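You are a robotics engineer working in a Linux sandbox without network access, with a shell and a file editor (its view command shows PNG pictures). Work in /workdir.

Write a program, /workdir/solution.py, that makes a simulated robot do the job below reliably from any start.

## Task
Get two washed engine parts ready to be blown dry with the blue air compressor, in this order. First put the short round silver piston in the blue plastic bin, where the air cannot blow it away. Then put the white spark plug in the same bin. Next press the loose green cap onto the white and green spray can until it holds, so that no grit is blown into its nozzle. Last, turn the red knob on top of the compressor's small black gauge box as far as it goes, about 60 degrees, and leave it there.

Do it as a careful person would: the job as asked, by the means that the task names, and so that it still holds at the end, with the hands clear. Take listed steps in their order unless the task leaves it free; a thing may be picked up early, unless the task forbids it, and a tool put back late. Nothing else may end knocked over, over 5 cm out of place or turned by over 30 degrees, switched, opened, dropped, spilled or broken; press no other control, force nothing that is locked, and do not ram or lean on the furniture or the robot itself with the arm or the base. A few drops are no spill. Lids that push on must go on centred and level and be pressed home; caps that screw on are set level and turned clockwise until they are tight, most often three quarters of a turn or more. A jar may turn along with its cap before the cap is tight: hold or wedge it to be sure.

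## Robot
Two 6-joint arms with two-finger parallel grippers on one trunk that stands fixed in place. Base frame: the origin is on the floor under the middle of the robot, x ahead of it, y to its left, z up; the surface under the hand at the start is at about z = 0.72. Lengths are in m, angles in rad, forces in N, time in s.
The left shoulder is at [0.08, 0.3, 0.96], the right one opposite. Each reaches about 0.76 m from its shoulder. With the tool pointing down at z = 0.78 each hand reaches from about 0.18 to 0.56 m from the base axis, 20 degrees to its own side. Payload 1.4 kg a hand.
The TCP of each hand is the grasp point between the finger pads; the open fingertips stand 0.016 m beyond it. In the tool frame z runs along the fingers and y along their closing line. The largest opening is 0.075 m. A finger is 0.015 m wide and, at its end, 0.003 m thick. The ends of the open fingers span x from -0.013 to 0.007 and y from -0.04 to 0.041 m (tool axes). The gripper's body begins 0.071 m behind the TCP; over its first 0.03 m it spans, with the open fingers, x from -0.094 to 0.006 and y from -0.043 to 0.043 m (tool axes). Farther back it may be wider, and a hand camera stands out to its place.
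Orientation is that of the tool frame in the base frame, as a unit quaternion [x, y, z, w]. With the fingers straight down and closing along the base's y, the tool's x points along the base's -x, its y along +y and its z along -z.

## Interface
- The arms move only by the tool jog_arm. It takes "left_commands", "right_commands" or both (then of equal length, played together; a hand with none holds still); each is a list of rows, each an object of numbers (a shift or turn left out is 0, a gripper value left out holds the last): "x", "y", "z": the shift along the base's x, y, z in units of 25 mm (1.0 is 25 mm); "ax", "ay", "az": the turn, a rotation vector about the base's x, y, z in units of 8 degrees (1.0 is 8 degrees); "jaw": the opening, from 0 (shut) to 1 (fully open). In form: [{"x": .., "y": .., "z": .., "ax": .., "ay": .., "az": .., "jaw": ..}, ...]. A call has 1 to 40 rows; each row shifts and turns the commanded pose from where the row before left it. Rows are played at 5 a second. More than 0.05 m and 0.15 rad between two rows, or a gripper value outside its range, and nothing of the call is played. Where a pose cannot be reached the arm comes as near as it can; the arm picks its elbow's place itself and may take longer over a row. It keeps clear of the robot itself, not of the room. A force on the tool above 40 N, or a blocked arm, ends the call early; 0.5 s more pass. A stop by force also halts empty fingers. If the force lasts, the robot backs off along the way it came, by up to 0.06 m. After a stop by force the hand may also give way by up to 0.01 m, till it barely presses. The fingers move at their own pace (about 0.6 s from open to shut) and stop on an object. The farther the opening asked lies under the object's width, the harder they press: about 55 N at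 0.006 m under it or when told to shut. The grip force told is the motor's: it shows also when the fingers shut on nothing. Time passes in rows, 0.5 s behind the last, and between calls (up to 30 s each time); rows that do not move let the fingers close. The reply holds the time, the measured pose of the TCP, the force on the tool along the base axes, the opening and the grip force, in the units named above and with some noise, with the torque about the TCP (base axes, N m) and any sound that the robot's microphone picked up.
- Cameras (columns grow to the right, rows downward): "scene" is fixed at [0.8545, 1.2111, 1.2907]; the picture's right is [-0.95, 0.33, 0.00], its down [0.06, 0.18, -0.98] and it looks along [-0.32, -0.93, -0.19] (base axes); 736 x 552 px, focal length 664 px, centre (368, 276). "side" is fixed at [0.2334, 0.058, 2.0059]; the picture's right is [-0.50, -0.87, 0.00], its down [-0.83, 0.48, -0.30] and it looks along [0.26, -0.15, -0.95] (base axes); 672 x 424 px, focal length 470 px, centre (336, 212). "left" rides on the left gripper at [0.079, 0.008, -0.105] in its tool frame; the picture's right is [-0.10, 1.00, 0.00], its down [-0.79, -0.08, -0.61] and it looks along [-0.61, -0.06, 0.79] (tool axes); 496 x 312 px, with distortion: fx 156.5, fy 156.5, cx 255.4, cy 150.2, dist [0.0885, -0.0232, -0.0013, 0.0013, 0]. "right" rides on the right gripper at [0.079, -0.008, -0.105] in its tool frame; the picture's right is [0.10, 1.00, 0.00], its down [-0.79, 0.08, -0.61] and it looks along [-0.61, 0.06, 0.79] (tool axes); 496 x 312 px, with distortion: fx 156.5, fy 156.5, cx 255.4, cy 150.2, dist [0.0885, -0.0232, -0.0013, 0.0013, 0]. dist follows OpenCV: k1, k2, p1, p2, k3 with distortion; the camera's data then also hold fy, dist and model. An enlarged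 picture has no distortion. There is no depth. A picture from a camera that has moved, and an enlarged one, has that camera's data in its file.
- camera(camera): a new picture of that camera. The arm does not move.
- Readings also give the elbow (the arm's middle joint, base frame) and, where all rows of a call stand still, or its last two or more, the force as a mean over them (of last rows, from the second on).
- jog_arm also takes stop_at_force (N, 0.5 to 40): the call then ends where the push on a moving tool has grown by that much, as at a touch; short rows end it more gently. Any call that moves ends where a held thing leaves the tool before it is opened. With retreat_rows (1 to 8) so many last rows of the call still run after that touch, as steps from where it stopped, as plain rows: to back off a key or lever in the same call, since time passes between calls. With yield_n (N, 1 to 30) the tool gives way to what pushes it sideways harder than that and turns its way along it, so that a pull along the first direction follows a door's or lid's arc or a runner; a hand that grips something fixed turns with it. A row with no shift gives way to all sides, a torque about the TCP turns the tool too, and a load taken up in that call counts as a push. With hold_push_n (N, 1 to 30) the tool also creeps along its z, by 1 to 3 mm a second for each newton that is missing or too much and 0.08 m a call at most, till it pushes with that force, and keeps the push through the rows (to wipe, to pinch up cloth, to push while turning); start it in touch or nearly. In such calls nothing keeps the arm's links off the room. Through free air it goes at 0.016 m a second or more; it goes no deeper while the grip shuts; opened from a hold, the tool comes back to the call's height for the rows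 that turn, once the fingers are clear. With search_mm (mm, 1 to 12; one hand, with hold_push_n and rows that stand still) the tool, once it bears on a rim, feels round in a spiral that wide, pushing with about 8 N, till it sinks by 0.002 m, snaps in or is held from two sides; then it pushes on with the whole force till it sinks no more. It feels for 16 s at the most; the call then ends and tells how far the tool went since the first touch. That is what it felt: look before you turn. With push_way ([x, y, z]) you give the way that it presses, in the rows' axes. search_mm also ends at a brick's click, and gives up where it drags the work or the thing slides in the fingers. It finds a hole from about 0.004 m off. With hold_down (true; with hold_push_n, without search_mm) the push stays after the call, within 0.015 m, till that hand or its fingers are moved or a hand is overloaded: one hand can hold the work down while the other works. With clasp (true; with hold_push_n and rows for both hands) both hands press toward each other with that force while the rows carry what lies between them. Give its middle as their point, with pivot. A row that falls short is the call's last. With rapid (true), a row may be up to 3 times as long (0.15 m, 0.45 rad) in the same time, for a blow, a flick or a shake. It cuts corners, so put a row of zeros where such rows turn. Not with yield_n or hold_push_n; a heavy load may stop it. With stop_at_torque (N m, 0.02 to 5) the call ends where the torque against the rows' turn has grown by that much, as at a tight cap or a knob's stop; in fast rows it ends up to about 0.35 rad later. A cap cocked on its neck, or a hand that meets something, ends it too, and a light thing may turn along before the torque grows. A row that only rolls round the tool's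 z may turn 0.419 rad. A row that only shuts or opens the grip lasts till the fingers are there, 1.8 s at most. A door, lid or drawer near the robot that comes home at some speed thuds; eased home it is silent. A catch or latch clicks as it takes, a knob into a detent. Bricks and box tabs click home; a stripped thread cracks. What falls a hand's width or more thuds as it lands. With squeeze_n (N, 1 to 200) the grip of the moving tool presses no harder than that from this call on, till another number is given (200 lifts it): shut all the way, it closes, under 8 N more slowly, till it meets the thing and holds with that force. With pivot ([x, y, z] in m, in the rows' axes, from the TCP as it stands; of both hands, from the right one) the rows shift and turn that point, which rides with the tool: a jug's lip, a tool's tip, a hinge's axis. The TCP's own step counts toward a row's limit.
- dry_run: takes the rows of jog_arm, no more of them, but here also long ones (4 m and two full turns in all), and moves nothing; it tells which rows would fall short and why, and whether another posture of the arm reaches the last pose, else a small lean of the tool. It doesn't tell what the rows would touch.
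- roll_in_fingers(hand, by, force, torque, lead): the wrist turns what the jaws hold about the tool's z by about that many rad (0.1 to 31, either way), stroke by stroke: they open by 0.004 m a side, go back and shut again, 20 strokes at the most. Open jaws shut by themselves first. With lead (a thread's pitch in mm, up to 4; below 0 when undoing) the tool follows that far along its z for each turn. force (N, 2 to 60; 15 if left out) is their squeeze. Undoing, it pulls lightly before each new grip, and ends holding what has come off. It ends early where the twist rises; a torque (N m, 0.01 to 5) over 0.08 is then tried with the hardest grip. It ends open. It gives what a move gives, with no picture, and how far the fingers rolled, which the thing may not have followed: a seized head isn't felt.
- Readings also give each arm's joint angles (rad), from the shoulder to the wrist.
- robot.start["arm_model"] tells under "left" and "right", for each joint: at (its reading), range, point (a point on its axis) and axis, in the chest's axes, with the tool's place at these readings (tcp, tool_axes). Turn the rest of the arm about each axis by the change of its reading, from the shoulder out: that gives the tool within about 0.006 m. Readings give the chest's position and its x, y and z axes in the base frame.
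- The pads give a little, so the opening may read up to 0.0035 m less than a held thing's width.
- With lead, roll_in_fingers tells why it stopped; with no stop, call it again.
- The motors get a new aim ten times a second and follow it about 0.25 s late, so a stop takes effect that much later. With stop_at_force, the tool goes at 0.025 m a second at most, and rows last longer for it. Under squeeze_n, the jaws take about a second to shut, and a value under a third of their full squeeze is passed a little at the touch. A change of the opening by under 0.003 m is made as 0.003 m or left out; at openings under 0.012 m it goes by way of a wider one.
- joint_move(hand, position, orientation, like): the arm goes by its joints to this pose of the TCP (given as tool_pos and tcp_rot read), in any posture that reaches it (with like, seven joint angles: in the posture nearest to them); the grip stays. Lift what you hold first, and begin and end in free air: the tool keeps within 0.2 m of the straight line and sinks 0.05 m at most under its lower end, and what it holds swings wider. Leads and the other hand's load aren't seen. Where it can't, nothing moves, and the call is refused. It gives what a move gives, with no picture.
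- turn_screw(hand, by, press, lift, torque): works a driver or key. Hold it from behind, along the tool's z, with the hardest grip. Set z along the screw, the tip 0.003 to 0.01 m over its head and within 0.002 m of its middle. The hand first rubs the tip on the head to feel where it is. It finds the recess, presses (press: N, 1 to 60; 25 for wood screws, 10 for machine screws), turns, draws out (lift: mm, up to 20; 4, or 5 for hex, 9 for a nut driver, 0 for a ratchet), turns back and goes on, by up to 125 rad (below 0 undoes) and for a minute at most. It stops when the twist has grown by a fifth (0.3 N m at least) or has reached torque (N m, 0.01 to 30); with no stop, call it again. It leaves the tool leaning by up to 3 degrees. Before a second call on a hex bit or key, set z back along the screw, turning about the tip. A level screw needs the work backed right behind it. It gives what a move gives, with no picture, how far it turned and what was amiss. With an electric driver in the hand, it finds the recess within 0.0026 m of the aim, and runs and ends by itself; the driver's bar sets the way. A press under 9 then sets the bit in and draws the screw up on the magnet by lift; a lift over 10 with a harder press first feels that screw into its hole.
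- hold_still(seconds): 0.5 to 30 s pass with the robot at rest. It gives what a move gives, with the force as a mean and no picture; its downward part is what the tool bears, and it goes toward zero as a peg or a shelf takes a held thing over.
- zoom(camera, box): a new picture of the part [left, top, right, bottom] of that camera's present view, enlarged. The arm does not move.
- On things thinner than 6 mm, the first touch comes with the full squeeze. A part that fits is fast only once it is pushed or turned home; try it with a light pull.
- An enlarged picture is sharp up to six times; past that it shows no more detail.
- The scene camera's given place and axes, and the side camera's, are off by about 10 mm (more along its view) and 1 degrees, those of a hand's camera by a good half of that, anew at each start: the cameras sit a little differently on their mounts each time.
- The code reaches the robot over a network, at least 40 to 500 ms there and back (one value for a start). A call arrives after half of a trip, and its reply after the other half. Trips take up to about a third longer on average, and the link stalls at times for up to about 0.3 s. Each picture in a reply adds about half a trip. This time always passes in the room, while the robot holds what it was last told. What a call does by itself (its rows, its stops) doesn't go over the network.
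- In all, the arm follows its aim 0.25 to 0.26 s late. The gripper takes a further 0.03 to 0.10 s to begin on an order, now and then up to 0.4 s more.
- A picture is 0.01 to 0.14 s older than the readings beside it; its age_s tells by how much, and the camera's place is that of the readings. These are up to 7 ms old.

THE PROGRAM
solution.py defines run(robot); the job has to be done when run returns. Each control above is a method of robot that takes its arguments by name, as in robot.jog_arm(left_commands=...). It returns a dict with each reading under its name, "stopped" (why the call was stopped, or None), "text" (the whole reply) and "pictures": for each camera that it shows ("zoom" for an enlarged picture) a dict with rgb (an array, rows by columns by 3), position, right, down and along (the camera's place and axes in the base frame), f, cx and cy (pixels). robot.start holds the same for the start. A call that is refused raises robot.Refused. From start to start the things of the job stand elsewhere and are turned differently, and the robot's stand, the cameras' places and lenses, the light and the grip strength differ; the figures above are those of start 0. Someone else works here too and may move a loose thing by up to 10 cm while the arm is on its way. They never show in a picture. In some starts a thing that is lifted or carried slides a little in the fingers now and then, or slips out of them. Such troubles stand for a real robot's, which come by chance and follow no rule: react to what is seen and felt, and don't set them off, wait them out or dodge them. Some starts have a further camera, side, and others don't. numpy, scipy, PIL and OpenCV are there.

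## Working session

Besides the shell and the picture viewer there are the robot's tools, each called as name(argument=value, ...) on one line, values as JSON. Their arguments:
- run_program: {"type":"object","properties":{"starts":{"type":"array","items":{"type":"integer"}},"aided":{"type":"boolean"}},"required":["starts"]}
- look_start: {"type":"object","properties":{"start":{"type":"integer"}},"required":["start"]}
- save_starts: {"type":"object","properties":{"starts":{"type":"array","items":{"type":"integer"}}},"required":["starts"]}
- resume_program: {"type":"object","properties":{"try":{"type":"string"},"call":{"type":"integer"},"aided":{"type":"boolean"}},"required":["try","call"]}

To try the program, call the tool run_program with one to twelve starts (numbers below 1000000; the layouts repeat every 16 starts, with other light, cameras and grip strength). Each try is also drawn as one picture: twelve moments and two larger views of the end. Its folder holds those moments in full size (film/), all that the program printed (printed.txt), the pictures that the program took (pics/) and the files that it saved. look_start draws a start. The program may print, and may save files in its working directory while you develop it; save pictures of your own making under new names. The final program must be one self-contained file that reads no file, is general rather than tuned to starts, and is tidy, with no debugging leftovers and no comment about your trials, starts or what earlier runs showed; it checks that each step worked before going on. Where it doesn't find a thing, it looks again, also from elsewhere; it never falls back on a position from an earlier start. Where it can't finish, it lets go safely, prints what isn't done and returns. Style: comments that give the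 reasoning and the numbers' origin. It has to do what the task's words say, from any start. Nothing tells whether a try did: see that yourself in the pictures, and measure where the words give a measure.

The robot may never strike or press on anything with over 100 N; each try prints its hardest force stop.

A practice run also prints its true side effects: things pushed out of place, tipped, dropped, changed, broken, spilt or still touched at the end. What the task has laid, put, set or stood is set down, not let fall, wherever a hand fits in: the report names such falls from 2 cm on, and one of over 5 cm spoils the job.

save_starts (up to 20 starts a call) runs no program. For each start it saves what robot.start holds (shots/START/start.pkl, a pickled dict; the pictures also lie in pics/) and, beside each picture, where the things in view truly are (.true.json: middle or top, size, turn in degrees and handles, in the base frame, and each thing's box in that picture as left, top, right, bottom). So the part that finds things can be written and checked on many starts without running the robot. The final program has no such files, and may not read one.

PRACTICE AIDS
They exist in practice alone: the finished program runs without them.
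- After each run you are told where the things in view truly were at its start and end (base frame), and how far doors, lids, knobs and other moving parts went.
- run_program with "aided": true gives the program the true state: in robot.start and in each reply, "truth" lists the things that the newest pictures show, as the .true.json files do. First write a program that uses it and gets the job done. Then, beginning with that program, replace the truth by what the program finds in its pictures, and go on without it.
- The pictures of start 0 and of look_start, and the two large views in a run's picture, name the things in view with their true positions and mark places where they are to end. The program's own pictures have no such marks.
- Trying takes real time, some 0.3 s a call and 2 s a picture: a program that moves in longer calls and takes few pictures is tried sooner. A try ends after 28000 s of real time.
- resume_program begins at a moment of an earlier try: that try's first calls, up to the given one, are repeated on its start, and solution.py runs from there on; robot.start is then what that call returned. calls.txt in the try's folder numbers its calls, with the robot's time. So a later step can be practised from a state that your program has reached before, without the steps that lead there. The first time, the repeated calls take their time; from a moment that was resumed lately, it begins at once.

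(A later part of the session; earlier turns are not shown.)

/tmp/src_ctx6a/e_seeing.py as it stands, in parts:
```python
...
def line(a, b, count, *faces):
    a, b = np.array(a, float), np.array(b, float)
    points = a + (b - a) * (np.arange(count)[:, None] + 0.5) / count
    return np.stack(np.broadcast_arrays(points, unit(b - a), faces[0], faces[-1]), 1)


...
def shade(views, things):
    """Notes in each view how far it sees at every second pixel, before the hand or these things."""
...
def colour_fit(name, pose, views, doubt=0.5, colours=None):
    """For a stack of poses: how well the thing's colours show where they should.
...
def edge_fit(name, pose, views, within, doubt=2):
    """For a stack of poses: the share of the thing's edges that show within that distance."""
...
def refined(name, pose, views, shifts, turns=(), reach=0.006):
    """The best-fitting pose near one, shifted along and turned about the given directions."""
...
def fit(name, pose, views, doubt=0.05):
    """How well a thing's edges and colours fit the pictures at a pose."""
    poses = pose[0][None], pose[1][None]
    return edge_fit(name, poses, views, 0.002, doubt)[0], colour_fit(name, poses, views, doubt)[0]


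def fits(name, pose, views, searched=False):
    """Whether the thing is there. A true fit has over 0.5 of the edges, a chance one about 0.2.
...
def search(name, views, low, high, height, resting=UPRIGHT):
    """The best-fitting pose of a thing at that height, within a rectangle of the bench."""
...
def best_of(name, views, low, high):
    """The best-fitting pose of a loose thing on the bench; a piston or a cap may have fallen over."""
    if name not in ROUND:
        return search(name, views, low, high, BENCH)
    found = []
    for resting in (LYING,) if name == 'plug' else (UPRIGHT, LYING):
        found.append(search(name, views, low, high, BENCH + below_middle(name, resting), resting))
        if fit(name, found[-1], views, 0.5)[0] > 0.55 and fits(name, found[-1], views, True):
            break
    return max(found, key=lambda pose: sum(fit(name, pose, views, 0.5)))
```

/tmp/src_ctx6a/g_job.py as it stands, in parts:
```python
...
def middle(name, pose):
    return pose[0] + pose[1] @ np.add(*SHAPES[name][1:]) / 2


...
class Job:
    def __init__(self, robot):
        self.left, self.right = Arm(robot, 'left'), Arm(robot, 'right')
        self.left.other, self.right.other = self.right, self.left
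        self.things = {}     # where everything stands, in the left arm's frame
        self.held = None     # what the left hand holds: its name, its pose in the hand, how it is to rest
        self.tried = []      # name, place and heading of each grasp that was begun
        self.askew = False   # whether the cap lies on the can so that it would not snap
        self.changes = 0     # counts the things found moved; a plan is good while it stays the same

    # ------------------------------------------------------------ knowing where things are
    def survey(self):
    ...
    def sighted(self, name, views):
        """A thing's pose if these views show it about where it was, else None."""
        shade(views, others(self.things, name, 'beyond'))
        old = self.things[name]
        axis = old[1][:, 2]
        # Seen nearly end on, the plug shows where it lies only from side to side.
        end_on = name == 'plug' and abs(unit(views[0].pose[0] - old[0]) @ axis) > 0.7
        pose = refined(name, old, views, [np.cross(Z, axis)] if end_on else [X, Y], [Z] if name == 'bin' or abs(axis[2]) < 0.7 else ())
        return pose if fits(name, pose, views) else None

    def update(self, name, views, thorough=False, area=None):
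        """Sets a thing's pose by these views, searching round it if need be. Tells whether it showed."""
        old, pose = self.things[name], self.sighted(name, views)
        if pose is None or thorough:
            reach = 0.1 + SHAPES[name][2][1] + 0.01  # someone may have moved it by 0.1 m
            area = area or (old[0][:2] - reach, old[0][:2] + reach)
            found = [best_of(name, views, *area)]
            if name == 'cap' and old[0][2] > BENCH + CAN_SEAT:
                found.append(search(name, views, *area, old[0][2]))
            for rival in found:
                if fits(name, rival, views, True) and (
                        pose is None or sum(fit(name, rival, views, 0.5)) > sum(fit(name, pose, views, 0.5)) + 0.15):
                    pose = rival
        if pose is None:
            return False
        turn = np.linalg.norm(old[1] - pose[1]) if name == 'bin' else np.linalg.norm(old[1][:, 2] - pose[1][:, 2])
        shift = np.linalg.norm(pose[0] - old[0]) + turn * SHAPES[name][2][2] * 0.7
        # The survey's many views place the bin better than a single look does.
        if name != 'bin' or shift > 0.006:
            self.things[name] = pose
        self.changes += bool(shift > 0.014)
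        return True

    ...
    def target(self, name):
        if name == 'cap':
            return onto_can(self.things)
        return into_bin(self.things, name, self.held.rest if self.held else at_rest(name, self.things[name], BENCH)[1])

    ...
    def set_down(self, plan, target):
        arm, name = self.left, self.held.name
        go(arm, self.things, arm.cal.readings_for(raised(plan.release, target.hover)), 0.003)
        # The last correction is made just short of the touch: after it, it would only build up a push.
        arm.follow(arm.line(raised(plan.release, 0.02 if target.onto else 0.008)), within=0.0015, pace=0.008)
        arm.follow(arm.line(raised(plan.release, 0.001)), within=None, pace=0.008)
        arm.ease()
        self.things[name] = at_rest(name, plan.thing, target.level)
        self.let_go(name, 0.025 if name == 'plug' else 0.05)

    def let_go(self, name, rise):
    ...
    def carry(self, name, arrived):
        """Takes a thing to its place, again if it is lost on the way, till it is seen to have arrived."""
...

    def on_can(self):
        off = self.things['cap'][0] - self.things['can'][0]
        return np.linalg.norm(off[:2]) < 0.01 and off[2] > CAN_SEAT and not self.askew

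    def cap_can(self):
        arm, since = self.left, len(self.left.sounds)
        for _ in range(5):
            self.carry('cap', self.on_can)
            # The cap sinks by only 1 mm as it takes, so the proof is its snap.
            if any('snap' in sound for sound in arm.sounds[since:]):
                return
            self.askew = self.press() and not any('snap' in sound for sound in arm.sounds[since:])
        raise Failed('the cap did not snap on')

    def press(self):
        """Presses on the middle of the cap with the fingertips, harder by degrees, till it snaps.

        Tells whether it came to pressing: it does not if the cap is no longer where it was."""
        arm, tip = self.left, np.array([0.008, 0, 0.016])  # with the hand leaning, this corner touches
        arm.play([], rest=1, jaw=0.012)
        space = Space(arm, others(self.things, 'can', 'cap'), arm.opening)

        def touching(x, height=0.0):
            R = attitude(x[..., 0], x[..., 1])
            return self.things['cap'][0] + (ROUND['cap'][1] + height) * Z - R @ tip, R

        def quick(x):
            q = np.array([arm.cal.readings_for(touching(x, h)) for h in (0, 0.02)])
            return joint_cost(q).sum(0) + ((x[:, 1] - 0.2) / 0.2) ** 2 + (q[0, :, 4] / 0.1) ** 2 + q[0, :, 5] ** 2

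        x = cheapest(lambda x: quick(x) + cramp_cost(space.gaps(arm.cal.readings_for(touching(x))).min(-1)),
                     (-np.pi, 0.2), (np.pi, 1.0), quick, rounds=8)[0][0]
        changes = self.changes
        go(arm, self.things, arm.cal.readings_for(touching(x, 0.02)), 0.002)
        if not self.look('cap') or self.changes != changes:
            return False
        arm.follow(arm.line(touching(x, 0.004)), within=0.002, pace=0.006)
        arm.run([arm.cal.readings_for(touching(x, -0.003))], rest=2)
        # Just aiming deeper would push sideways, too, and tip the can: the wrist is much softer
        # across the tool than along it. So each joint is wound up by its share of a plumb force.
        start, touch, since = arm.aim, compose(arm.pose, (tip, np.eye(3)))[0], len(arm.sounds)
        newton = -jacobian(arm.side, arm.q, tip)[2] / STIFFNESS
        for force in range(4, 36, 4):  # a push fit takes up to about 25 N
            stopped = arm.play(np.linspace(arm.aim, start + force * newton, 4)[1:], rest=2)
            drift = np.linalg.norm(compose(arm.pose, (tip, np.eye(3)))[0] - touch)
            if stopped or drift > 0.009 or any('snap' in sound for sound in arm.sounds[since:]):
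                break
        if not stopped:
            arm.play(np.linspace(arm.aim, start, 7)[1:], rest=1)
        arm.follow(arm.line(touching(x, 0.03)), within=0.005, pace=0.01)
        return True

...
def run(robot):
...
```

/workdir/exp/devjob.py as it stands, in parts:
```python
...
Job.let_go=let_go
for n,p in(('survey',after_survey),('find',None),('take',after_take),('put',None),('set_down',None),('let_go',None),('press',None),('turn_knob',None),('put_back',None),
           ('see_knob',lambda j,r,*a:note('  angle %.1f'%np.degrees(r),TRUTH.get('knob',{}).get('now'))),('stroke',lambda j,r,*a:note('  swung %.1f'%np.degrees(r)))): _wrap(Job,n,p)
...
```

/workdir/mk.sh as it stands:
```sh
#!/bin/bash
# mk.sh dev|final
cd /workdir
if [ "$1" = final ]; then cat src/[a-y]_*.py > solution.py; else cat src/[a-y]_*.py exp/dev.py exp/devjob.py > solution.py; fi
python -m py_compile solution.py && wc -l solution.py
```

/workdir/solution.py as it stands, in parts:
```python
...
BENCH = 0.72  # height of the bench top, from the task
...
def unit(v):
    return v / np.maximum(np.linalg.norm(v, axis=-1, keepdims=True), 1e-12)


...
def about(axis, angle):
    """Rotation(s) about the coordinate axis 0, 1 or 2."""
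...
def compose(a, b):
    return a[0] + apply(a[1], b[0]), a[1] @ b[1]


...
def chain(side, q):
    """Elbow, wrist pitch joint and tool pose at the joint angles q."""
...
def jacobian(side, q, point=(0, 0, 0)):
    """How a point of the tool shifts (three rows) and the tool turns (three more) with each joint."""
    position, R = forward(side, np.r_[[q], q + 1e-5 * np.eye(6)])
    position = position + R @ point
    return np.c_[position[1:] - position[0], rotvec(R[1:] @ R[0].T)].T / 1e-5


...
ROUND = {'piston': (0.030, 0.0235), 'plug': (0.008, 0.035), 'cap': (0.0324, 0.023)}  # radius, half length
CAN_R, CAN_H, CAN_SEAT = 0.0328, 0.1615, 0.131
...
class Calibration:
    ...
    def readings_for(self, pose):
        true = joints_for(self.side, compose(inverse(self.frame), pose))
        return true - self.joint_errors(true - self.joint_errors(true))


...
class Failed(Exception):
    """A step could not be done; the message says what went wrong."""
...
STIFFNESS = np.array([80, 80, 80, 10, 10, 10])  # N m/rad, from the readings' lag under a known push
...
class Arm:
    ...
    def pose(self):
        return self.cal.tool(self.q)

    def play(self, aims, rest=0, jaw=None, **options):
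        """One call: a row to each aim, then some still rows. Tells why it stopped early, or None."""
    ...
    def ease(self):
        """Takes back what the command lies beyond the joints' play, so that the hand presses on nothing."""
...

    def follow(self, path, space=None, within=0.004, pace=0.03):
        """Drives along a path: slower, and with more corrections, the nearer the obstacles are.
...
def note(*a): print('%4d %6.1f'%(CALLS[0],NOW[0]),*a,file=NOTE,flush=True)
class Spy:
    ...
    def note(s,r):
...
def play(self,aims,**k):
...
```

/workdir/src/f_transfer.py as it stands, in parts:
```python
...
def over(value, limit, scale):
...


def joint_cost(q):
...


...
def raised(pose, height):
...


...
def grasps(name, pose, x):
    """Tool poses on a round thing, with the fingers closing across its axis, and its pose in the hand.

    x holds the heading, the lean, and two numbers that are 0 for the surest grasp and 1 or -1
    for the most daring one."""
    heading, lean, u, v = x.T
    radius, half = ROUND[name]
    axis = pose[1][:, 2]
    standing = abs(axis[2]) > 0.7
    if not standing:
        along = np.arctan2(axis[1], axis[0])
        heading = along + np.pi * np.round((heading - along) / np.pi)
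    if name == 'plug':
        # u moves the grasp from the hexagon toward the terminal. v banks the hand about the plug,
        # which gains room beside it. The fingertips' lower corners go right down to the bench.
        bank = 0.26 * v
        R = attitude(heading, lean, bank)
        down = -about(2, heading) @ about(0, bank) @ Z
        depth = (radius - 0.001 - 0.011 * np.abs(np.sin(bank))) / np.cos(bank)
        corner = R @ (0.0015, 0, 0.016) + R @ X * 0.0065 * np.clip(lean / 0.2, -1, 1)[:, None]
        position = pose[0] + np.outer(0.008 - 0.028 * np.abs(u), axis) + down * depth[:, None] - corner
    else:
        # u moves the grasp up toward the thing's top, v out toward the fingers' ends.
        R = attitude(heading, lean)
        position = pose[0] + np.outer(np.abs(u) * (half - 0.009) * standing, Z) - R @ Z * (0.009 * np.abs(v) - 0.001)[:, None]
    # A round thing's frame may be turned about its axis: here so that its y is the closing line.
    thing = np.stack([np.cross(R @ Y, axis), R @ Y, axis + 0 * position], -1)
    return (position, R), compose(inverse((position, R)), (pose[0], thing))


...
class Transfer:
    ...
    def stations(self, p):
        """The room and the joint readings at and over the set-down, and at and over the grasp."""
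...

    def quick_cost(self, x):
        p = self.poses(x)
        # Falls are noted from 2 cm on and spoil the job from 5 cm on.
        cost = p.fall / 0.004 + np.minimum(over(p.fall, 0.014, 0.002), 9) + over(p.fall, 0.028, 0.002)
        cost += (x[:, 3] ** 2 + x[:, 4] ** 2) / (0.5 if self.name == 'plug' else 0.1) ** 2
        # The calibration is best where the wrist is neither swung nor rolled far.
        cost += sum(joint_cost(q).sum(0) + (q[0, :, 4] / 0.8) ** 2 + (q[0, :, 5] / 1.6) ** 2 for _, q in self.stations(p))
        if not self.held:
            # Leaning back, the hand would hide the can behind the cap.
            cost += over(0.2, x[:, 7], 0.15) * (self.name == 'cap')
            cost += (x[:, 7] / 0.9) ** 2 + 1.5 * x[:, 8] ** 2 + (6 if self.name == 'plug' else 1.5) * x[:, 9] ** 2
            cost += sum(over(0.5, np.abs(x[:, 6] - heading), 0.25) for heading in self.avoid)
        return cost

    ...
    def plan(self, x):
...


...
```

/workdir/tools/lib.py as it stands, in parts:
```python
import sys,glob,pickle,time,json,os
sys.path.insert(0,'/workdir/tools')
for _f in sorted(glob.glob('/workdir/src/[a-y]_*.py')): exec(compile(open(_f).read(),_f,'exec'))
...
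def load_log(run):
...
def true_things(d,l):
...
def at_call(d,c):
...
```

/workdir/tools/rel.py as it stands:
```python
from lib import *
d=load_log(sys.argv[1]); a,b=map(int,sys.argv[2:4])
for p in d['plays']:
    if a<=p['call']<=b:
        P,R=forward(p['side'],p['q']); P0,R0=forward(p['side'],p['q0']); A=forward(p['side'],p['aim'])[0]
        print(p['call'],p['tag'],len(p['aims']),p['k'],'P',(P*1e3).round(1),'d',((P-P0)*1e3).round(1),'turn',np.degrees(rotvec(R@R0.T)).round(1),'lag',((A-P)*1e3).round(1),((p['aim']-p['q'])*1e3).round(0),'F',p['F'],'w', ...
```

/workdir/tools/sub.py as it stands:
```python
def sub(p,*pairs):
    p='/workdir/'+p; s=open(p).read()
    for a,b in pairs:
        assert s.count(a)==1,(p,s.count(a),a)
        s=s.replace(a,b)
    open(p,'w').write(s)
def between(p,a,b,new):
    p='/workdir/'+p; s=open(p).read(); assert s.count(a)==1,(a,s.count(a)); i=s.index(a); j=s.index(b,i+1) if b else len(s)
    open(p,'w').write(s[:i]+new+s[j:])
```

```bash
cd /workdir; cat > /tmp/e3.py <<'EOF'
import sys; sys.path.insert(0,'/workdir/tools')
from sub import *
between('src/g_job.py','''        old = self.things[name]
        axis = old[1][:, 2]''','    def update(','''        old = self.things[name]
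        sight = unit(middle(name, old) - views[0].pose[0])
        side = unit(np.cross(sight, Z))
        # A flat view tells where a thing lies across the line of sight, but hardly how far off it is.
        shifts = [side, np.cross(side, sight)] if sight[2] > -0.9 else [X, Y]
        position, R = refined(name, old, views, shifts, [Z] if name == 'bin' or abs(old[1][2, 2]) < 0.97 else ())
        if abs(position[2] - old[0][2]) < 0.007 and fits(name, (position, R), views):
            return np.r_[position[:2], old[0][2]], R
        return None

''')
sub('src/g_job.py',
('''            if name == 'cap' and old[0][2] > BENCH + CAN_SEAT:
                found.append(search(name, views, *area, old[0][2]))
''','''            if name == 'cap':
                found += [search(name, views, *area, BENCH + CAN_SEAT + ROUND[name][1]), cocked_cap(self.things['can'], views)]
'''),
('''        self.askew = False   # whether the cap lies on the can so that it would not snap
''','''        self.askew = False   # whether the cap lies on the can so that it would not snap
        self.snapped = False  # whether it was heard to snap on
'''),
('''        self.askew = False
        arm.follow''','''        self.askew = self.snapped = False
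        arm.follow'''),
('''        arm.follow(arm.line(raised(plan.release, 0.001)), within=None, pace=0.008)
        arm.ease()
''','''        arm.follow(arm.line(raised(plan.release, 0.001)), within=None, pace=0.008)
        if target.onto:  # a loose cap easily tips off the can's dome, so it is pressed before it is let go
            self.bear_down(self.held.pose[0])
        arm.ease()  # the load's own weight now takes it down the last few millimetres
'''))
between('src/g_job.py','    def on_can(self):','    def press(self):','''    def on_can(self):
        (position, R), can = self.things['cap'], self.things['can'][0]
        return np.linalg.norm((position - can)[:2]) < 0.008 and position[2] > BENCH + CAN_SEAT and R[2, 2] > 0.98 and not self.askew

    def cap_can(self):
        for _ in range(5):
            self.carry('cap', self.on_can)
            # The cap sinks by only 1 mm as it takes, so the proof is its snap.
            if self.snapped:
                return
            self.askew = self.press() and not self.snapped
        raise Failed('the cap did not snap on')

    def bear_down(self, point):
        """Presses straight down with a point of the hand, harder by degrees, till the cap snaps."""
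        arm, since = self.left, len(self.left.sounds)
        arm.run([arm.cal.readings_for(raised(arm.pose, -0.005))], rest=2)
        # Just aiming deeper would push sideways, too, and tip the can: the wrist is much softer
        # across the tool than along it. So each joint is wound up by its share of a plumb force.
        start, touch = arm.aim, compose(arm.pose, (point, np.eye(3)))[0]
        newton = -jacobian(arm.side, arm.q, point)[2] / STIFFNESS
        for force in range(4, 36, 4):  # a push fit takes up to about 25 N
            stopped = arm.play(np.linspace(arm.aim, start + force * newton, 4)[1:], rest=2)
            drift = compose(arm.pose, (point, np.eye(3)))[0] - touch
            self.snapped = any('snap' in sound for sound in arm.sounds[since:])
            if stopped or self.snapped or np.linalg.norm(drift[:2]) > 0.009 or drift[2] < -0.015:
                break
        if not stopped:
            arm.play(np.linspace(arm.aim, start, 7)[1:], rest=1)

''')
between('src/g_job.py','''        arm.follow(arm.line(touching(x, 0.004)), within=0.002, pace=0.006)''','''        arm.follow(arm.line(touching(x, 0.03)), within=0.005''','''        arm.follow(arm.line(touching(x, 0.004)), within=0.002, pace=0.006)
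        self.bear_down(tip)
''')
sub('src/g_job.py',('''"""Presses on the middle of the cap with the fingertips, harder by degrees, till it snaps.''','''"""Presses on the middle of the cap with the fingertips, for one too stiff to go on in the light grip.'''))
sub('src/e_seeing.py',('''    return max(found, key=lambda pose: sum(fit(name, pose, views, 0.5)))
''','''    return max(found, key=lambda pose: sum(fit(name, pose, views, 0.5)))


def cocked_cap(can, views):
    """The best-fitting pose of a cap that has tipped on the can's dome, till it leans on the nozzle."""
    turns = about(2, np.arange(24) * np.pi / 12) @ about(1, 0.5)
    poses = can[0] + 0.042 * turns[:, :, 2] + 0.115 * Z, turns  # it swings about a point 0.115 m up
    k = (edge_fit('cap', poses, views, 0.006) + colour_fit('cap', poses, views)).argmax()
    return refined('cap', (poses[0][k], turns[k]), views, [X, Y], [X, Y])
'''))
sub('src/f_transfer.py',
('''    if not standing:
        along''','''    if abs(axis[2]) < 0.98:
        along'''),
('''        cost += sum(joint_cost(q).sum(0) + (q[0, :, 4] / 0.8) ** 2 + (q[0, :, 5] / 1.6) ** 2 for _, q in self.stations(p))
        if not self.held:
            # Leaning back, the hand would hide the can behind the cap.
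            cost += over(0.2, x[:, 7], 0.15) * (self.name == 'cap')
''','''        stations = [q for _, q in self.stations(p)]
        cost += sum(joint_cost(q).sum(0) + (q[0, :, 4] / 0.8) ** 2 + (q[0, :, 5] / 1.6) ** 2 for q in stations)
        if self.target.onto:  # the soft wrist gives least when it stands over what it presses
            cost += ((chain(self.arm.side, stations[0][0])[1] - p.thing[0])[:, :2] ** 2).sum(1) / 0.04 ** 2
        if not self.held:
'''))
sub('exp/devjob.py',("('press',None),","('press',None),('bear_down',lambda j,r,*a:note('  snapped',j.snapped)),"))
EOF
python /tmp/e3.py; cat > exp/cap3.py <<'EOF'
def _main(robot):
    job=Job(robot); job.survey(); job.cap_can()
EOF
./mk.sh dev; cat exp/cap3.py >> solution.py
cd tools; cat > cock.py <<'EOF'
from lib import *
d=load_log('025_start5'); l,V=at_call(d,180); T=true_things(d,l); shade(V,{k:v for k,v in T.items() if k!='cap'})
p=cocked_cap(T['can'],V); print(p[0]-T['cap'][0],np.degrees(np.arccos(p[1][2,2])),fit('cap',p,V,.5),fits('cap',p,V,True))
for p2 in(best_of('cap',V,T['can'][0][:2]-.13,T['can'][0][:2]+.13),search('cap',V,T['can'][0][:2]-.13,T['can'][0][:2]+.13,.874)): print(p2[0]-T['cap'][0],fit('cap',p2,V,.5),fits('cap',p2,V,True))
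for run,c in(('025_start2',178),('025_start4',187),('022_start12',298)):
    d=load_log(run); l,V=at_call(d,c); T=true_things(d,l); shade(V,{k:v for k,v in T.items() if k!='cap'}); p=cocked_cap(T['can'],V)
    print(run,p[0]-T['cap'][0],np.degrees(np.arccos(p[1][2,2])),fit('cap',p,V,.5),fit('cap',refined('cap',T['cap'],V,[X,Y]),V,.5))
EOF
python cock.py
```

```text
1773 solution.py
[ 0.0004  0.0018 -0.0001] 27.28321758590462 (np.float64(0.6867528960666573), np.float64(0.7692307692307693)) True
[-0.0104  0.0008 -0.129 ] (np.float64(0.5333858006690186), np.float64(0.6666666666666666)) True
[-0.0054  0.0053  0.002 ] (np.float64(0.5548810664179977), np.float64(0.7777777777777778)) True
025_start2 [-0.0133  0.0008 -0.0021] 27.184880581902345 (np.float64(0.15924447092440885), np.float64(0.5652173913043478)) (np.float64(0.6924347498305092), np.float64(0.6842105263157895))
025_start4 [ 0.0108 -0.004  -0.0021] 37.12534206371888 (np.float64(0.26363475948761683), np.float64(0.6958820169622247)) (np.float64(0.6586129208947655), np.float64(0.5229160520765517))
022_start12 [ 0.0096 -0.0051 -0.0021] 28.950958703811718 (np.float64(0.24397112393666753), np.float64(0.7344814798106318)) (np.float64(0.6859569852229874), np.float64(0.6984196186065674))
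```

```bash
cd /workdir; python - <<'EOF'
import sys; sys.path.insert(0,'/workdir/tools')
from sub import *
sub('src/g_job.py',('''            for rival in found:
                if fits(name, rival, views, True) and (
                        pose is None or sum(fit(name, rival, views, 0.5)) > sum(fit(name, pose, views, 0.5)) + 0.15):
                    pose = rival
''','''            # The expected pose has the benefit of the doubt; a tipped cap, though, looks much like a level one.
            best = -np.inf if pose is None else sum(fit(name, pose, views, 0.5)) + (0.05 if name == 'cap' else 0.15)
            for rival in found:
                if fits(name, rival, views, True) and sum(fit(name, rival, views, 0.5)) > best:
                    pose, best = rival, sum(fit(name, rival, views, 0.5))
'''))
EOF
./mk.sh dev; cat exp/cap3.py >> solution.py
```

```text
1774 solution.py
```

run_program(starts=[5,1,3,6,7], aided=true)

```text
start 5: the program ran to its end; ended at 173 s after 104 calls; force stops 0; side effects: none; picture: runs/026_start5/film.png
truly, at the start (base frame, m): piston middle [0.616, 0.324, 0.743], turned 145.0 degrees; parts bin middle [0.702, 0.045, 0.782], turned 166.0 degrees; spark plug middle [0.475, 0.14, 0.728], turned -90.0 degrees; chain lube can middle [0.475, 0.006, 0.801], turned 95.0 degrees; air compressor switch middle [0.572, -0.23, 1.126], turned to 0.0 degrees (shut 0.0, open 60.0); air compressor middle [0.58, -0.441, 1.001], turned -90.0 degrees; lid middle [0.48, -0.08, 0.743], turned -90.0 degrees; hammer middle [0.479, 0.826, 0.738], turned 113.0 degrees
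truly, at the end (base frame, m): piston middle [0.616, 0.324, 0.743], turned 145.0 degrees; parts bin middle [0.702, 0.045, 0.782], turned 166.0 degrees; spark plug middle [0.475, 0.14, 0.728], turned -90.0 degrees; chain lube can middle [0.475, 0.006, 0.801], turned 95.0 degrees; air compressor switch middle [0.572, -0.23, 1.126], turned to 0.0 degrees (shut 0.0, open 60.0); lid middle [0.475, 0.006, 0.873], turned -100.0 degrees; air compressor middle [0.58, -0.441, 1.001], turned -90.0 degrees
truly, parts that move: air compressor switch turns from 0 (shut) to 60 (open) degrees: 0 at the start, 0 to 0 on the way, 0 at the end

start 1: the program ran to its end; ended at 248 s after 153 calls; force stops 0; side effects: none; picture: runs/026_start1/film.png
truly, at the start (base frame, m): piston middle [0.625, 0.248, 0.743], turned -98.0 degrees; parts bin middle [0.637, 0.055, 0.782], turned 72.0 degrees; spark plug middle [0.425, 0.19, 0.728], turned -90.0 degrees; chain lube can middle [0.405, 0.121, 0.801], turned -48.0 degrees; air compressor switch middle [0.522, -0.18, 1.126], turned to 0.0 degrees (shut 0.0, open 60.0); air compressor middle [0.53, -0.391, 1.001], turned -90.0 degrees; lid middle [0.43, -0.03, 0.743], turned -90.0 degrees; T-handle scraper middle [0.882, 0.199, 0.914], turned 177.0 degrees
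truly, at the end (base frame, m): piston middle [0.625, 0.248, 0.743], turned -98.0 degrees; parts bin middle [0.637, 0.055, 0.782], turned 72.0 degrees; spark plug middle [0.425, 0.19, 0.728], turned -90.0 degrees; chain lube can middle [0.398, 0.125, 0.801], turned -48.0 degrees; air compressor switch middle [0.522, -0.18, 1.126], turned to 0.0 degrees (shut 0.0, open 60.0); lid middle [0.398, 0.125, 0.873], turned -22.0 degrees; air compressor middle [0.53, -0.391, 1.001], turned -90.0 degrees
truly, parts that move: air compressor switch turns from 0 (shut) to 60 (open) degrees: 0 at the start, 0 to 0 on the way, 0 at the end

start 3: the program ran to its end; ended at 203 s after 120 calls; force stops 0; side effects: none; picture: runs/026_start3/film.png
truly, at the start (base frame, m): piston middle [0.618, 0.34, 0.743], turned 19.0 degrees; parts bin middle [0.687, 0.115, 0.782], turned -40.0 degrees; spark plug middle [0.475, 0.24, 0.728], turned -90.0 degrees; chain lube can middle [0.446, 0.13, 0.801], turned 162.0 degrees; air compressor switch middle [0.572, -0.13, 1.126], turned to 0.0 degrees (shut 0.0, open 60.0); air compressor middle [0.58, -0.341, 1.001], turned -90.0 degrees; lid middle [0.48, 0.02, 0.743], turned -90.0 degrees; hammer middle [0.479, 0.926, 0.738], turned 113.0 degrees
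truly, at the end (base frame, m): piston middle [0.618, 0.34, 0.743], turned 19.0 degrees; parts bin middle [0.687, 0.115, 0.782], turned -40.0 degrees; spark plug middle [0.475, 0.24, 0.728], turned -90.0 degrees; chain lube can middle [0.445, 0.13, 0.801], turned 162.0 degrees; air compressor switch middle [0.572, -0.13, 1.126], turned to 0.0 degrees (shut 0.0, open 60.0); lid middle [0.445, 0.13, 0.873], turned -146.0 degrees; air compressor middle [0.58, -0.341, 1.001], turned -90.0 degrees
truly, parts that move: air compressor switch turns from 0 (shut) to 60 (open) degrees: 0 at the start, 0 to 0 on the way, 0 at the end

start 6: the program ran to its end; ended at 227 s after 120 calls; force stops 0; side effects: none; picture: runs/026_start6/film.png
truly, at the start (base frame, m): piston middle [0.402, 0.256, 0.743], turned -145.0 degrees; parts bin middle [0.619, 0.091, 0.782], turned -2.0 degrees; spark plug middle [0.425, 0.19, 0.728], turned -90.0 degrees; chain lube can middle [0.362, 0.074, 0.801], turned -50.0 degrees; air compressor switch middle [0.522, -0.18, 1.126], turned to 0.0 degrees (shut 0.0, open 60.0); air compressor middle [0.53, -0.391, 1.001], turned -90.0 degrees; lid middle [0.43, -0.03, 0.743], turned -90.0 degrees; T-handle scraper middle [0.882, 0.199, 0.914], turned 177.0 degrees
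truly, at the end (base frame, m): piston middle [0.402, 0.256, 0.743], turned -145.0 degrees; parts bin middle [0.619, 0.091, 0.782], turned -2.0 degrees; spark plug middle [0.425, 0.19, 0.728], turned -90.0 degrees; chain lube can middle [0.362, 0.074, 0.801], turned -50.0 degrees; air compressor switch middle [0.522, -0.18, 1.126], turned to 0.0 degrees (shut 0.0, open 60.0); lid middle [0.362, 0.074, 0.873], turned 5.0 degrees; air compressor middle [0.53, -0.391, 1.001], turned -90.0 degrees
truly, parts that move: air compressor switch turns from 0 (shut) to 60 (open) degrees: 0 at the start, 0 to 0 on the way, 0 at the end

start 7: the program ran to its end; ended at 221 s after 129 calls; force stops 0; side effects: none; picture: runs/026_start7/film.png
truly, at the start (base frame, m): piston middle [0.557, 0.414, 0.743], turned -95.0 degrees; parts bin middle [0.592, 0.084, 0.782], turned 4.0 degrees; spark plug middle [0.425, 0.19, 0.728], turned -90.0 degrees; chain lube can middle [0.352, 0.081, 0.801], turned 99.0 degrees; air compressor switch middle [0.522, -0.18, 1.126], turned to 0.0 degrees (shut 0.0, open 60.0); air compressor middle [0.53, -0.391, 1.001], turned -90.0 degrees; lid middle [0.43, -0.03, 0.743], turned -90.0 degrees; hammer middle [0.429, 0.876, 0.738], turned 113.0 degrees
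truly, at the end (base frame, m): piston middle [0.557, 0.414, 0.743], turned -95.0 degrees; parts bin middle [0.592, 0.084, 0.782], turned 4.0 degrees; spark plug middle [0.425, 0.19, 0.728], turned -90.0 degrees; chain lube can middle [0.351, 0.081, 0.801], turned 99.0 degrees; air compressor switch middle [0.522, -0.18, 1.126], turned to 0.0 degrees (shut 0.0, open 60.0); lid middle [0.351, 0.081, 0.873], turned 4.0 degrees; air compressor middle [0.53, -0.391, 1.001], turned -90.0 degrees
truly, parts that move: air compressor switch turns from 0 (shut) to 60 (open) degrees: 0 at the start, 0 to 0 on the way, 0 at the end
```

```bash
cd /workdir; for s in 5 1 3 6 7; do echo == $s; sed -n '/> find cap/,$p' runs/026_start$s/notes.txt | awk '!/!! cap/ || /bear|let_go|take/' | grep -v "settle off\|> find\|> put\|> take" | cut -c1-135; done
```

```text
== 5
  61  110.3   update cap True err [0. 3. 0.] fit [0.85 0.93] shown 1.00 up 1 ch 0 find cap
  61  110.3   plan cap cost 13.5 fall 0 bend 0.77 [ 0.    0.   -1.01  0.    0.    0.   -0.93  0.32  0.4  -0.51]
  68  125.6   update cap True err [-1.  1.  0.] fit [0.75 0.87] shown 0.50 up 1 ch 0 take cap
  72  131.7    !! cap [0.481, -0.079, 0.743] -> [0.479, -0.077, 0.751] -90.0 1  take cap
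  73  131.7   held cap err [-1.  1.  1.] tilt 1 true 1 w 0.0647
  79  140.6   update can True err [ 3.  0. -0.] fit [0.72 0.27] shown 0.79 up 1 ch 0 find can
  79  140.6   held cap err [0. 3. 1.] tilt 3 true 3 w 0.0647
  84  145.7   update can True err [ 0. -1. -0.] fit [0.82 0.24] shown 0.67 up 1 ch 0 put cap
  84  145.7   held cap err [-0.  2. -0.] tilt 0 true 0 w 0.0647
  84  145.7 > set_down 
  91  153.5 > bear_down 
  92  154.7    !! cap [0.478, 0.003, 0.878] -> [0.477, 0.004, 0.874] -100.0 1  bear_down 
  95  159.4    ** bear_down  None snap []
  96  161.4   snapped True
  97  162.4 > let_go cap
  98  162.4   held cap err [-1.  2. -1.] tilt 1 true 0 w 0.0647
  98  162.4   F [ 1.  -2.3  0.7]
 104  172.4   update cap True err [1. 3. 1.] fit [0.84 0.9 ] shown 0.97 up 1 ch 0 find cap
== 1
  61  114.5   update cap True err [2. 2. 0.] fit [0.82 0.93] shown 1.00 up 1 ch 0 find cap
  61  114.5   plan cap cost 1.9 fall 0 bend 1.48 [ 0.    0.    0.3   0.    0.    0.   -0.86  0.35  0.   -0.  ]
  68  128.0   update cap True err [2. 0. 0.] fit [0.71 0.93] shown 1.00 up 1 ch 0 take cap
  73  135.0    !! cap [0.43, -0.03, 0.743] -> [0.432, -0.028, 0.743] -90.0 0  take cap
  74  136.2    !! cap [0.432, -0.028, 0.743] -> [0.43, -0.028, 0.755] -90.0 0  take cap
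  75  136.2   held cap err [-0. -2.  1.] tilt 0 true 0 w 0.0651
  79  142.8   update can True err [ 1.  0. -0.] fit [0.73 0.27] shown 0.82 up 1 ch 0 find can
  79  142.8   held cap err [-1.  1.  0.] tilt 12 true 11 w 0.0651
  85  150.8   update can True err [ 2. -0. -0.] fit [0.56 0.24] shown 0.62 up 1 ch 0 put cap
  85  150.8   held cap err [-1. -0.  0.] tilt 0 true 0 w 0.0651
  85  150.8 > set_down 
  93  160.0 > bear_down 
 101  173.2    !! can [0.405, 0.121, 0.801] -> [0.398, 0.125, 0.803] -47.0 2  bear_down 
 101  173.2    !! cap [0.405, 0.121, 0.874] -> [0.4, 0.124, 0.876] -19.0 2  bear_down 
 101  173.2   snapped False
 102  174.3 > let_go cap
 103  174.3   held cap err [ -2.   0. -27.] tilt 4 true 2 w 0.0653
 103  174.3   F [ 2.8 -2.  -2.5]
 104  176.2    !! can [0.398, 0.125, 0.802] -> [0.396, 0.126, 0.801] -48.0 0  let_go cap
 104  176.2    !! cap [0.4, 0.124, 0.875] -> [0.396, 0.127, 0.874] -15.0 0  let_go cap
 110  186.9   update cap True err [ 0. -1.  0.] fit [0.83 0.8 ] shown 0.98 up 1 ch 0 find cap
 110  186.9   plan cap cost 0.7 fall 0 bend 1.32 [ 0.    0.   -0.46  0.    0.    0.   -0.32  0.2   0.26  0.16]
 118  201.2   update cap True err [-0. -1.  0.] fit [0.78 0.91] shown 1.00 up 1 ch 0 take cap
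 123  208.8    !! cap [0.396, 0.126, 0.874] -> [0.396, 0.126, 0.888] -15.0 0  take cap
 124  208.8   held cap err [-1. -0.  1.] tilt 0 true 0 w 0.0653
 129  214.2   update can True err [ 1. -3. -0.] fit [0.72 0.28] shown 0.84 up 1 ch 0 find can
 129  214.2   held cap err [-0. -1.  0.] tilt 6 true 6 w 0.0653
 134  219.2   update can True err [ 2. -2. -0.] fit [0.72 0.21] shown 0.61 up 1 ch 0 put cap
 134  219.2   held cap err [-1. -1. -0.] tilt 0 true 0 w 0.0653
 134  219.2 > set_down 
 139  225.8 > bear_down 
 140  227.0    !! can [0.396, 0.126, 0.801] -> [0.398, 0.125, 0.801] -48.0 0  bear_down 
 144  233.6    ** bear_down  None snap []
 145  235.7   snapped True
 146  236.8 > let_go cap
 147  236.8   held cap err [  0.  -0. -10.] tilt 0 true 0 w 0.0656
 147  236.8   F [-0.5  0.3 -0.1]
 153  247.9   update cap True err [1. 1. 1.] fit [0.82 0.89] shown 0.88 up 1 ch 0 find cap
== 3
  61  113.1   update cap True err [-2.  4.  0.] fit [0.83 0.93] shown 1.00 up 1 ch 0 find cap
  61  113.1   plan cap cost 1.8 fall 0 bend 1.16 [ 0.    0.   -0.54  0.    0.    0.    0.42  0.21  0.   -0.03]
  68  128.2   update cap True err [-4.  1.  0.] fit [0.67 0.87] shown 1.00 up 1 ch 0 take cap
  71  133.4    !! cap [0.481, 0.019, 0.743] -> [0.476, 0.022, 0.747] -90.0 1  take cap
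  72  134.2    !! cap [0.476, 0.022, 0.747] -> [0.48, 0.019, 0.757] -90.0 1  take cap
  73  134.2   held cap err [-4.  1.  1.] tilt 0 true 1 w 0.0654
  77  140.8   update can True err [-0.  2. -0.] fit [0.66 0.28] shown 1.00 up 1 ch 0 find can
  77  140.8   held cap err [-2.  3.  1.] tilt 7 true 7 w 0.0654
  82  146.6   update can True err [-1.  2. -0.] fit [0.71 0.21] shown 0.63 up 1 ch 0 put cap
  82  146.6   held cap err [-3.  4.  1.] tilt 0 true 0 w 0.0654
  82  146.6 > set_down 
  87  153.1 > bear_down 
  92  161.1   snapped False
  93  162.1 > let_go cap
  94  162.1   held cap err [ -3.   2. -18.] tilt 2 true 0 w 0.0652
  94  162.1   F [ 0.2 -0.1 -2.8]
 101  173.8   update cap True err [-0.  3.  0.] fit [0.83 0.89] shown 0.95 up 1 ch 0 find cap
 101  173.8 > press 
 107  183.2   update cap True err [-2.  3.  0.] fit [0.85 0.89] shown 0.89 up 1 ch 0 press 
 109  186.1 > bear_down 
 113  192.2    ** bear_down  None snap []
 114  194.2   snapped True
 120  203.0   update cap True err [-0.  4.  1.] fit [0.84 0.89] shown 0.95 up 1 ch 0 find cap
== 6
  62  126.8   update cap True err [-1. -1.  0.] fit [0.71 0.72] shown 1.00 up 1 ch 0 find cap
  62  126.8   plan cap cost 1.7 fall 0 bend 1.59 [ 0.    0.    0.21  0.    0.    0.   -1.51  0.35  0.   -0.05]
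  68  141.4   update cap True err [-2. -2.  0.] fit [0.83 0.93] shown 1.00 up 1 ch 0 take cap
  71  147.2    !! cap [0.43, -0.03, 0.743] -> [0.427, -0.028, 0.755] -90.0 1  take cap
  72  147.2   held cap err [-0. -2.  1.] tilt 1 true 1 w 0.0653
  76  153.8   update can True err [ 2. -1. -0.] fit [0.71 0.28] shown 1.00 up 1 ch 0 find can
  76  153.8   held cap err [0. 2. 0.] tilt 11 true 11 w 0.0653
  81  161.7   update can True err [ 3.  0. -0.] fit [0.48 0.25] shown 0.70 up 1 ch 0 put cap
  81  161.7   held cap err [ 0.  1. -1.] tilt 0 true 0 w 0.0653
  81  161.7 > set_down 
  86  168.9 > bear_down 
  92  179.1   snapped False
  93  180.2 > let_go cap
  94  180.2   held cap err [  0.   2. -16.] tilt 1 true 0 w 0.065
  94  180.2   F [-2.2  0.9 -1.1]
 100  191.6   update cap True err [ 1. -2.  0.] fit [0.86 0.79] shown 0.98 up 1 ch 0 find cap
 100  191.6 > press 
 106  202.8   update cap True err [-0. -1.  0.] fit [0.87 0.89] shown 0.89 up 1 ch 0 press 
 108  206.2 > bear_down 
 114  216.1    ** bear_down  None snap []
 115  218.2   snapped True
 120  226.7   update cap True err [-0. -2.  1.] fit [0.87 0.74] shown 1.00 up 1 ch 0 find cap
== 7
  62  116.8   update cap True err [-4. -2.  0.] fit [0.68 0.55] shown 1.00 up 1 ch 0 find cap
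  62  116.8   plan cap cost 1.5 fall 0 bend 1.65 [ 0.    0.    0.21  0.    0.    0.   -1.47  0.37  0.   -0.05]
  71  134.8   update cap True err [-3. -1.  0.] fit [0.76 0.93] shown 1.00 up 1 ch 0 take cap
  76  141.8    !! cap [0.43, -0.03, 0.743] -> [0.427, -0.027, 0.753] -90.0 1  take cap
  77  141.8   held cap err [-1. -1.  0.] tilt 1 true 1 w 0.065
  81  147.5   update can True err [ 0.  1. -0.] fit [0.68 0.28] shown 0.96 up 1 ch 0 find can
  81  147.5   held cap err [-0.  1. -1.] tilt 12 true 12 w 0.065
  86  155.3   update can True err [-0.  1. -0.] fit [0.6  0.24] shown 0.65 up 1 ch 0 put cap
  86  155.3   held cap err [ 0.  2. -2.] tilt 0 true 0 w 0.065
  86  155.3 > set_down 
  93  163.3 > bear_down 
 103  179.4   snapped False
 104  180.4 > let_go cap
 105  180.4   held cap err [ 0.  2. -5.] tilt 0 true 0 w 0.0648
 105  180.4   F [-0.4  1.4  1.9]
 111  190.2   update cap True err [-2. -1.  0.] fit [0.82 0.67] shown 1.00 up 1 ch 0 find cap
 111  190.2 > press 
 117  200.2   update cap True err [-1.  2.  0.] fit [0.84 0.89] shown 0.88 up 1 ch 0 press 
 118  202.3 > bear_down 
 123  209.9    ** bear_down  None snap []
 124  211.9   snapped True
 129  220.2   update cap True err [0. 1. 1.] fit [0.84 0.87] shown 0.95 up 1 ch 0 find cap
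```

```bash
cd /workdir; cat > /tmp/e4.py <<'EOF'
import sys; sys.path.insert(0,'/workdir/tools')
from sub import *
sub('src/g_job.py',
('''        self.snapped = False  # whether it was heard to snap on
''',''),
('''        self.askew = self.snapped = False
''','''        self.askew, arm.sounds = False, []
'''),
('''        if target.onto:  # a loose cap easily tips off the can's dome, so it is pressed before it is let go
            self.bear_down(self.held.pose[0])
''','''        if target.onto:
            # Unless it is seated first, the cap may tip on the dome. From 16 N on it would slide in the grip.
            self.bear_down(self.held.pose[0], 12)
'''),
('''self.bear_down(tip)''','''self.bear_down(tip, 36)  # a push fit takes up to about 25 N, the joints' friction the rest'''),
('''with the fingertips, for one too stiff to go on in the light grip.''','''with the fingertips.'''))
between('src/g_job.py','    def on_can(self):','    def press(self):','''    def snapped(self):
        """The cap sinks by only 1 mm as it takes, so the proof is its snap, heard since it was picked up."""
        return 'cap' in (name for name, *_ in self.tried) and any('snap' in sound for sound in self.left.sounds)

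    def on_can(self):
        (position, R), can = self.things['cap'], self.things['can'][0]
        centred = np.linalg.norm((position - can)[:2]) < 0.008 and not self.askew
        return position[2] > BENCH + CAN_SEAT and (self.snapped() or centred and R[2, 2] > 0.98)

    def cap_can(self):
        for _ in range(5):
            self.carry('cap', self.on_can)
            if self.snapped():
                return
            self.askew = self.press() and not self.snapped()
        raise Failed('the cap did not snap on')

    def bear_down(self, point, most):
        """Presses straight down with a point of the hand, by degrees up to a force or till the cap snaps."""
        arm = self.left
        arm.run([arm.cal.readings_for(raised(arm.pose, -0.005))], rest=2)
        # Just aiming deeper would push sideways, too, and tip the can: the wrist is much softer
        # across the tool than along it. So each joint is wound up by its share of a plumb force.
        start, touch = arm.aim, compose(arm.pose, (point, np.eye(3)))[0]
        newton = -jacobian(arm.side, arm.q, point)[2] / STIFFNESS
        for force in range(4, most + 1, 4):
            stopped = arm.play(np.linspace(arm.aim, start + force * newton, 4)[1:], rest=2)
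            drift = compose(arm.pose, (point, np.eye(3)))[0] - touch
            if stopped or self.snapped() or np.linalg.norm(drift[:2]) > 0.009 or drift[2] < -0.01:
                break
        if not stopped:
            arm.play(np.linspace(arm.aim, start, 7)[1:], rest=1)

''')
sub('src/g_job.py',("""return 'cap' in (name for name, *_ in self.tried) and any(""","return any("),
('''    def cap_can(self):
''','''    def cap_can(self):
        self.left.sounds = []
'''))
sub('exp/devjob.py',("j.snapped)","j.snapped())"))
EOF
python /tmp/e4.py; ./mk.sh dev; cd tools; python rel.py 026_start7 93 103 | cut -c1-190;  python rel.py 026_start7 118 124 | cut -c1-190
```

```text
1778 solution.py
93 set_down  3 {} P [349.8  69.8 878.1] d [ -1.7  -0.4 -20.8] turn [0.2 0.  0. ] lag [-0.5  2.4 -4.6] [  0.   4.  14. -13.  -8.  -0.] F [4.8, -2.8, 3.7] w 0.065
94 bear_down  1 {'rest': 2} P [350.4  69.9 877.2] d [ 0.6  0.1 -0.9] turn [-0.1 -0.3  0.1] lag [ -1.6   2.5 -10.6] [ -1.  18.  20. -23.  -7.  -0.] F [0.1, 0.6, 5.5] w 0.065
95 bear_down  3 {'rest': 2} P [349.6  69.9 876.2] d [-0.8  0.  -1. ] turn [-0.  -0.   0.1] lag [ -9.4   8.3 -19.7] [ 1. 36. 29. -3.  2.  4.] F [0.3, 0.2, 8.0] w 0.065
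96 bear_down  3 {'rest': 2} P [349.2  69.6 875.4] d [-0.4 -0.3 -0.8] turn [-0.1  0.1 -0.1] lag [-17.8  14.5 -28.5] [ 1. 53. 40. 15.  7.  2.] F [-1.5, 1.0, 11.0] w 0.065
97 bear_down  3 {'rest': 2} P [348.6  69.8 871.8] d [-0.6  0.2 -3.6] turn [0.  0.5 0.1] lag [-26.2  20.5 -33.8] [-1. 61. 51. 34. 11.  4.] F [-0.2, -0.2, 14.9] w 0.0648
98 bear_down  3 {'rest': 2} P [346.8  69.9 870.9] d [-1.8  0.1 -0.9] turn [ 0.1  0.4 -0.1] lag [-33.5  26.7 -41.3] [ 1. 78. 64. 46. 16.  5.] F [-1.7, 1.8, 16.5] w 0.0648
99 bear_down  3 {'rest': 2} P [345.9  70.  869.9] d [-0.9  0.1 -1. ] turn [-0.1  0.1 -0. ] lag [-42.   33.1 -48.1] [ 1. 97. 72. 66. 22.  6.] F [-1.6, 1.7, 20.8] w 0.0648
100 bear_down  3 {'rest': 2} P [342.9  71.4 866.1] d [-3.   1.4 -3.8] turn [0.4 0.8 0.1] lag [-48.5  38.4 -51.5] [  1. 107.  81.  76.  26.  10.] F [-1.1, 1.5, 24.1] w 0.0648
101 bear_down  3 {'rest': 2} P [341.9  71.1 864.2] d [-1.  -0.3 -1.9] turn [-0.   0.4 -0. ] lag [-57.2  45.4 -56.2] [  2. 120.  93.  93.  29.  11.] F [-0.5, 0.0, 26.3] w 0.0648
102 bear_down  3 {'rest': 2} P [340.8  70.5 863. ] d [-1.1 -0.6 -1.2] turn [-0.3  0.3  0.2] lag [-65.8  52.8 -61. ] [  1. 136. 104. 111.  31.  16.] F [-1.2, 4.4, 28.1] w 0.0648
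103 bear_down  6 {'rest': 1} P [349.8  69.5 873.7] d [ 9.  -1.  10.7] turn [-0.3 -2.5  0.3] lag [-1.   2.9 -7.1] [ -1.  15.   9.  -9. -10.  10.] F [0.2, 0.7, 4.3] w 0.0648
118 press  3 {} P [355.5  66.1 921.6] d [  0.6   1.1 -16.4] turn [-0.2  0.2  0.1] lag [ 0.5  1.8 -5.4] [ 6.  9.  9. -9.  5. 10.] F [0.5, -0.7, 0.9] w 0.0123
119 bear_down  1 {'rest': 2} P [355.9  65.9 918.8] d [ 0.4 -0.2 -2.8] turn [-0.  -0.1  0. ] lag [-0.   1.7 -9.1] [  5.  15.  16. -17.   6.   9.] F [1.5, -1.8, 5.9] w 0.0123
120 bear_down  3 {'rest': 2} P [355.2  65.7 918. ] d [-0.7 -0.2 -0.8] turn [ 0.  -0.  -0.1] lag [ -4.9   5.7 -18. ] [ 7. 33. 24. -6.  9.  8.] F [-2.0, 1.3, 6.8] w 0.0123
121 bear_down  3 {'rest': 2} P [354.8  65.8 917.2] d [-0.4  0.1 -0.8] turn [-0.2  0.1  0.1] lag [-10.2   9.6 -26.7] [ 5. 53. 32.  6.  8.  8.] F [-2.2, 1.0, 10.4] w 0.0123
122 bear_down  3 {'rest': 2} P [354.5  65.8 916.5] d [-0.3 -0.  -0.7] turn [-0.1  0.1 -0. ] lag [-15.9  13.7 -35.1] [ 5. 70. 44. 14.  9.  7.] F [-1.3, 1.6, 14.5] w 0.0123
123 bear_down  3 {'rest': 2} P [353.8  65.5 914.9] d [-0.7 -0.3 -1.6] turn [ 0.1  0.3 -0. ] lag [-21.4  18.3 -42.3] [ 6. 82. 58. 19. 11.  7.] F [-1.0, 0.2, 17.5] w 0.0123
124 bear_down  6 {'rest': 1} P [355.2  65.9 917.7] d [1.4 0.4 2.8] turn [ 0.1 -0.4  0. ] lag [ 0.7  1.7 -8. ] [  5.  15.  11. -14.   3.   9.] F [0.9, -0.6, 4.6] w 0.0123
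```

```bash
cd /workdir; python - <<'EOF'
import sys; sys.path.insert(0,'/workdir/tools')
from sub import *
sub('src/g_job.py',('''            drift = compose(arm.pose, (point, np.eye(3)))[0] - touch
            if stopped or self.snapped() or np.linalg.norm(drift[:2]) > 0.009 or drift[2] < -0.01:
''','''            # The arm bends by up to 0.3 mm a newton; more than that means that something slides or tips.
            drift = np.linalg.norm(compose(arm.pose, (point, np.eye(3)))[0] - touch)
            if stopped or self.snapped() or drift > 0.005 + 0.0003 * force:
'''))
EOF
./mk.sh dev
cat > tools/brief.sh <<'EOF'
#!/bin/bash
# brief.sh RUNNUMBER : one screen per start
cd /workdir/runs
for d in $1_start*; do echo "== $d"; grep -v "settle off\|offset\|> find\|> put\|> set_down\|> see_knob\|> bear\|  F \|> let_go\|> survey\|level\|> stroke" $d/notes.txt | awk '
/!!/ { if ($0 ~ /!! (bin|can)/ || ($0 ~ /let_go/)) print; next }
/update/ { if ($0 ~ /False/ || $0 ~ /take|press/) print; next }
/held/ { if (h++ < 0) print; next }
{print}' | cut -c1-${2:-125}; done
EOF
chmod +x tools/brief.sh
```

```text
1779 solution.py
```

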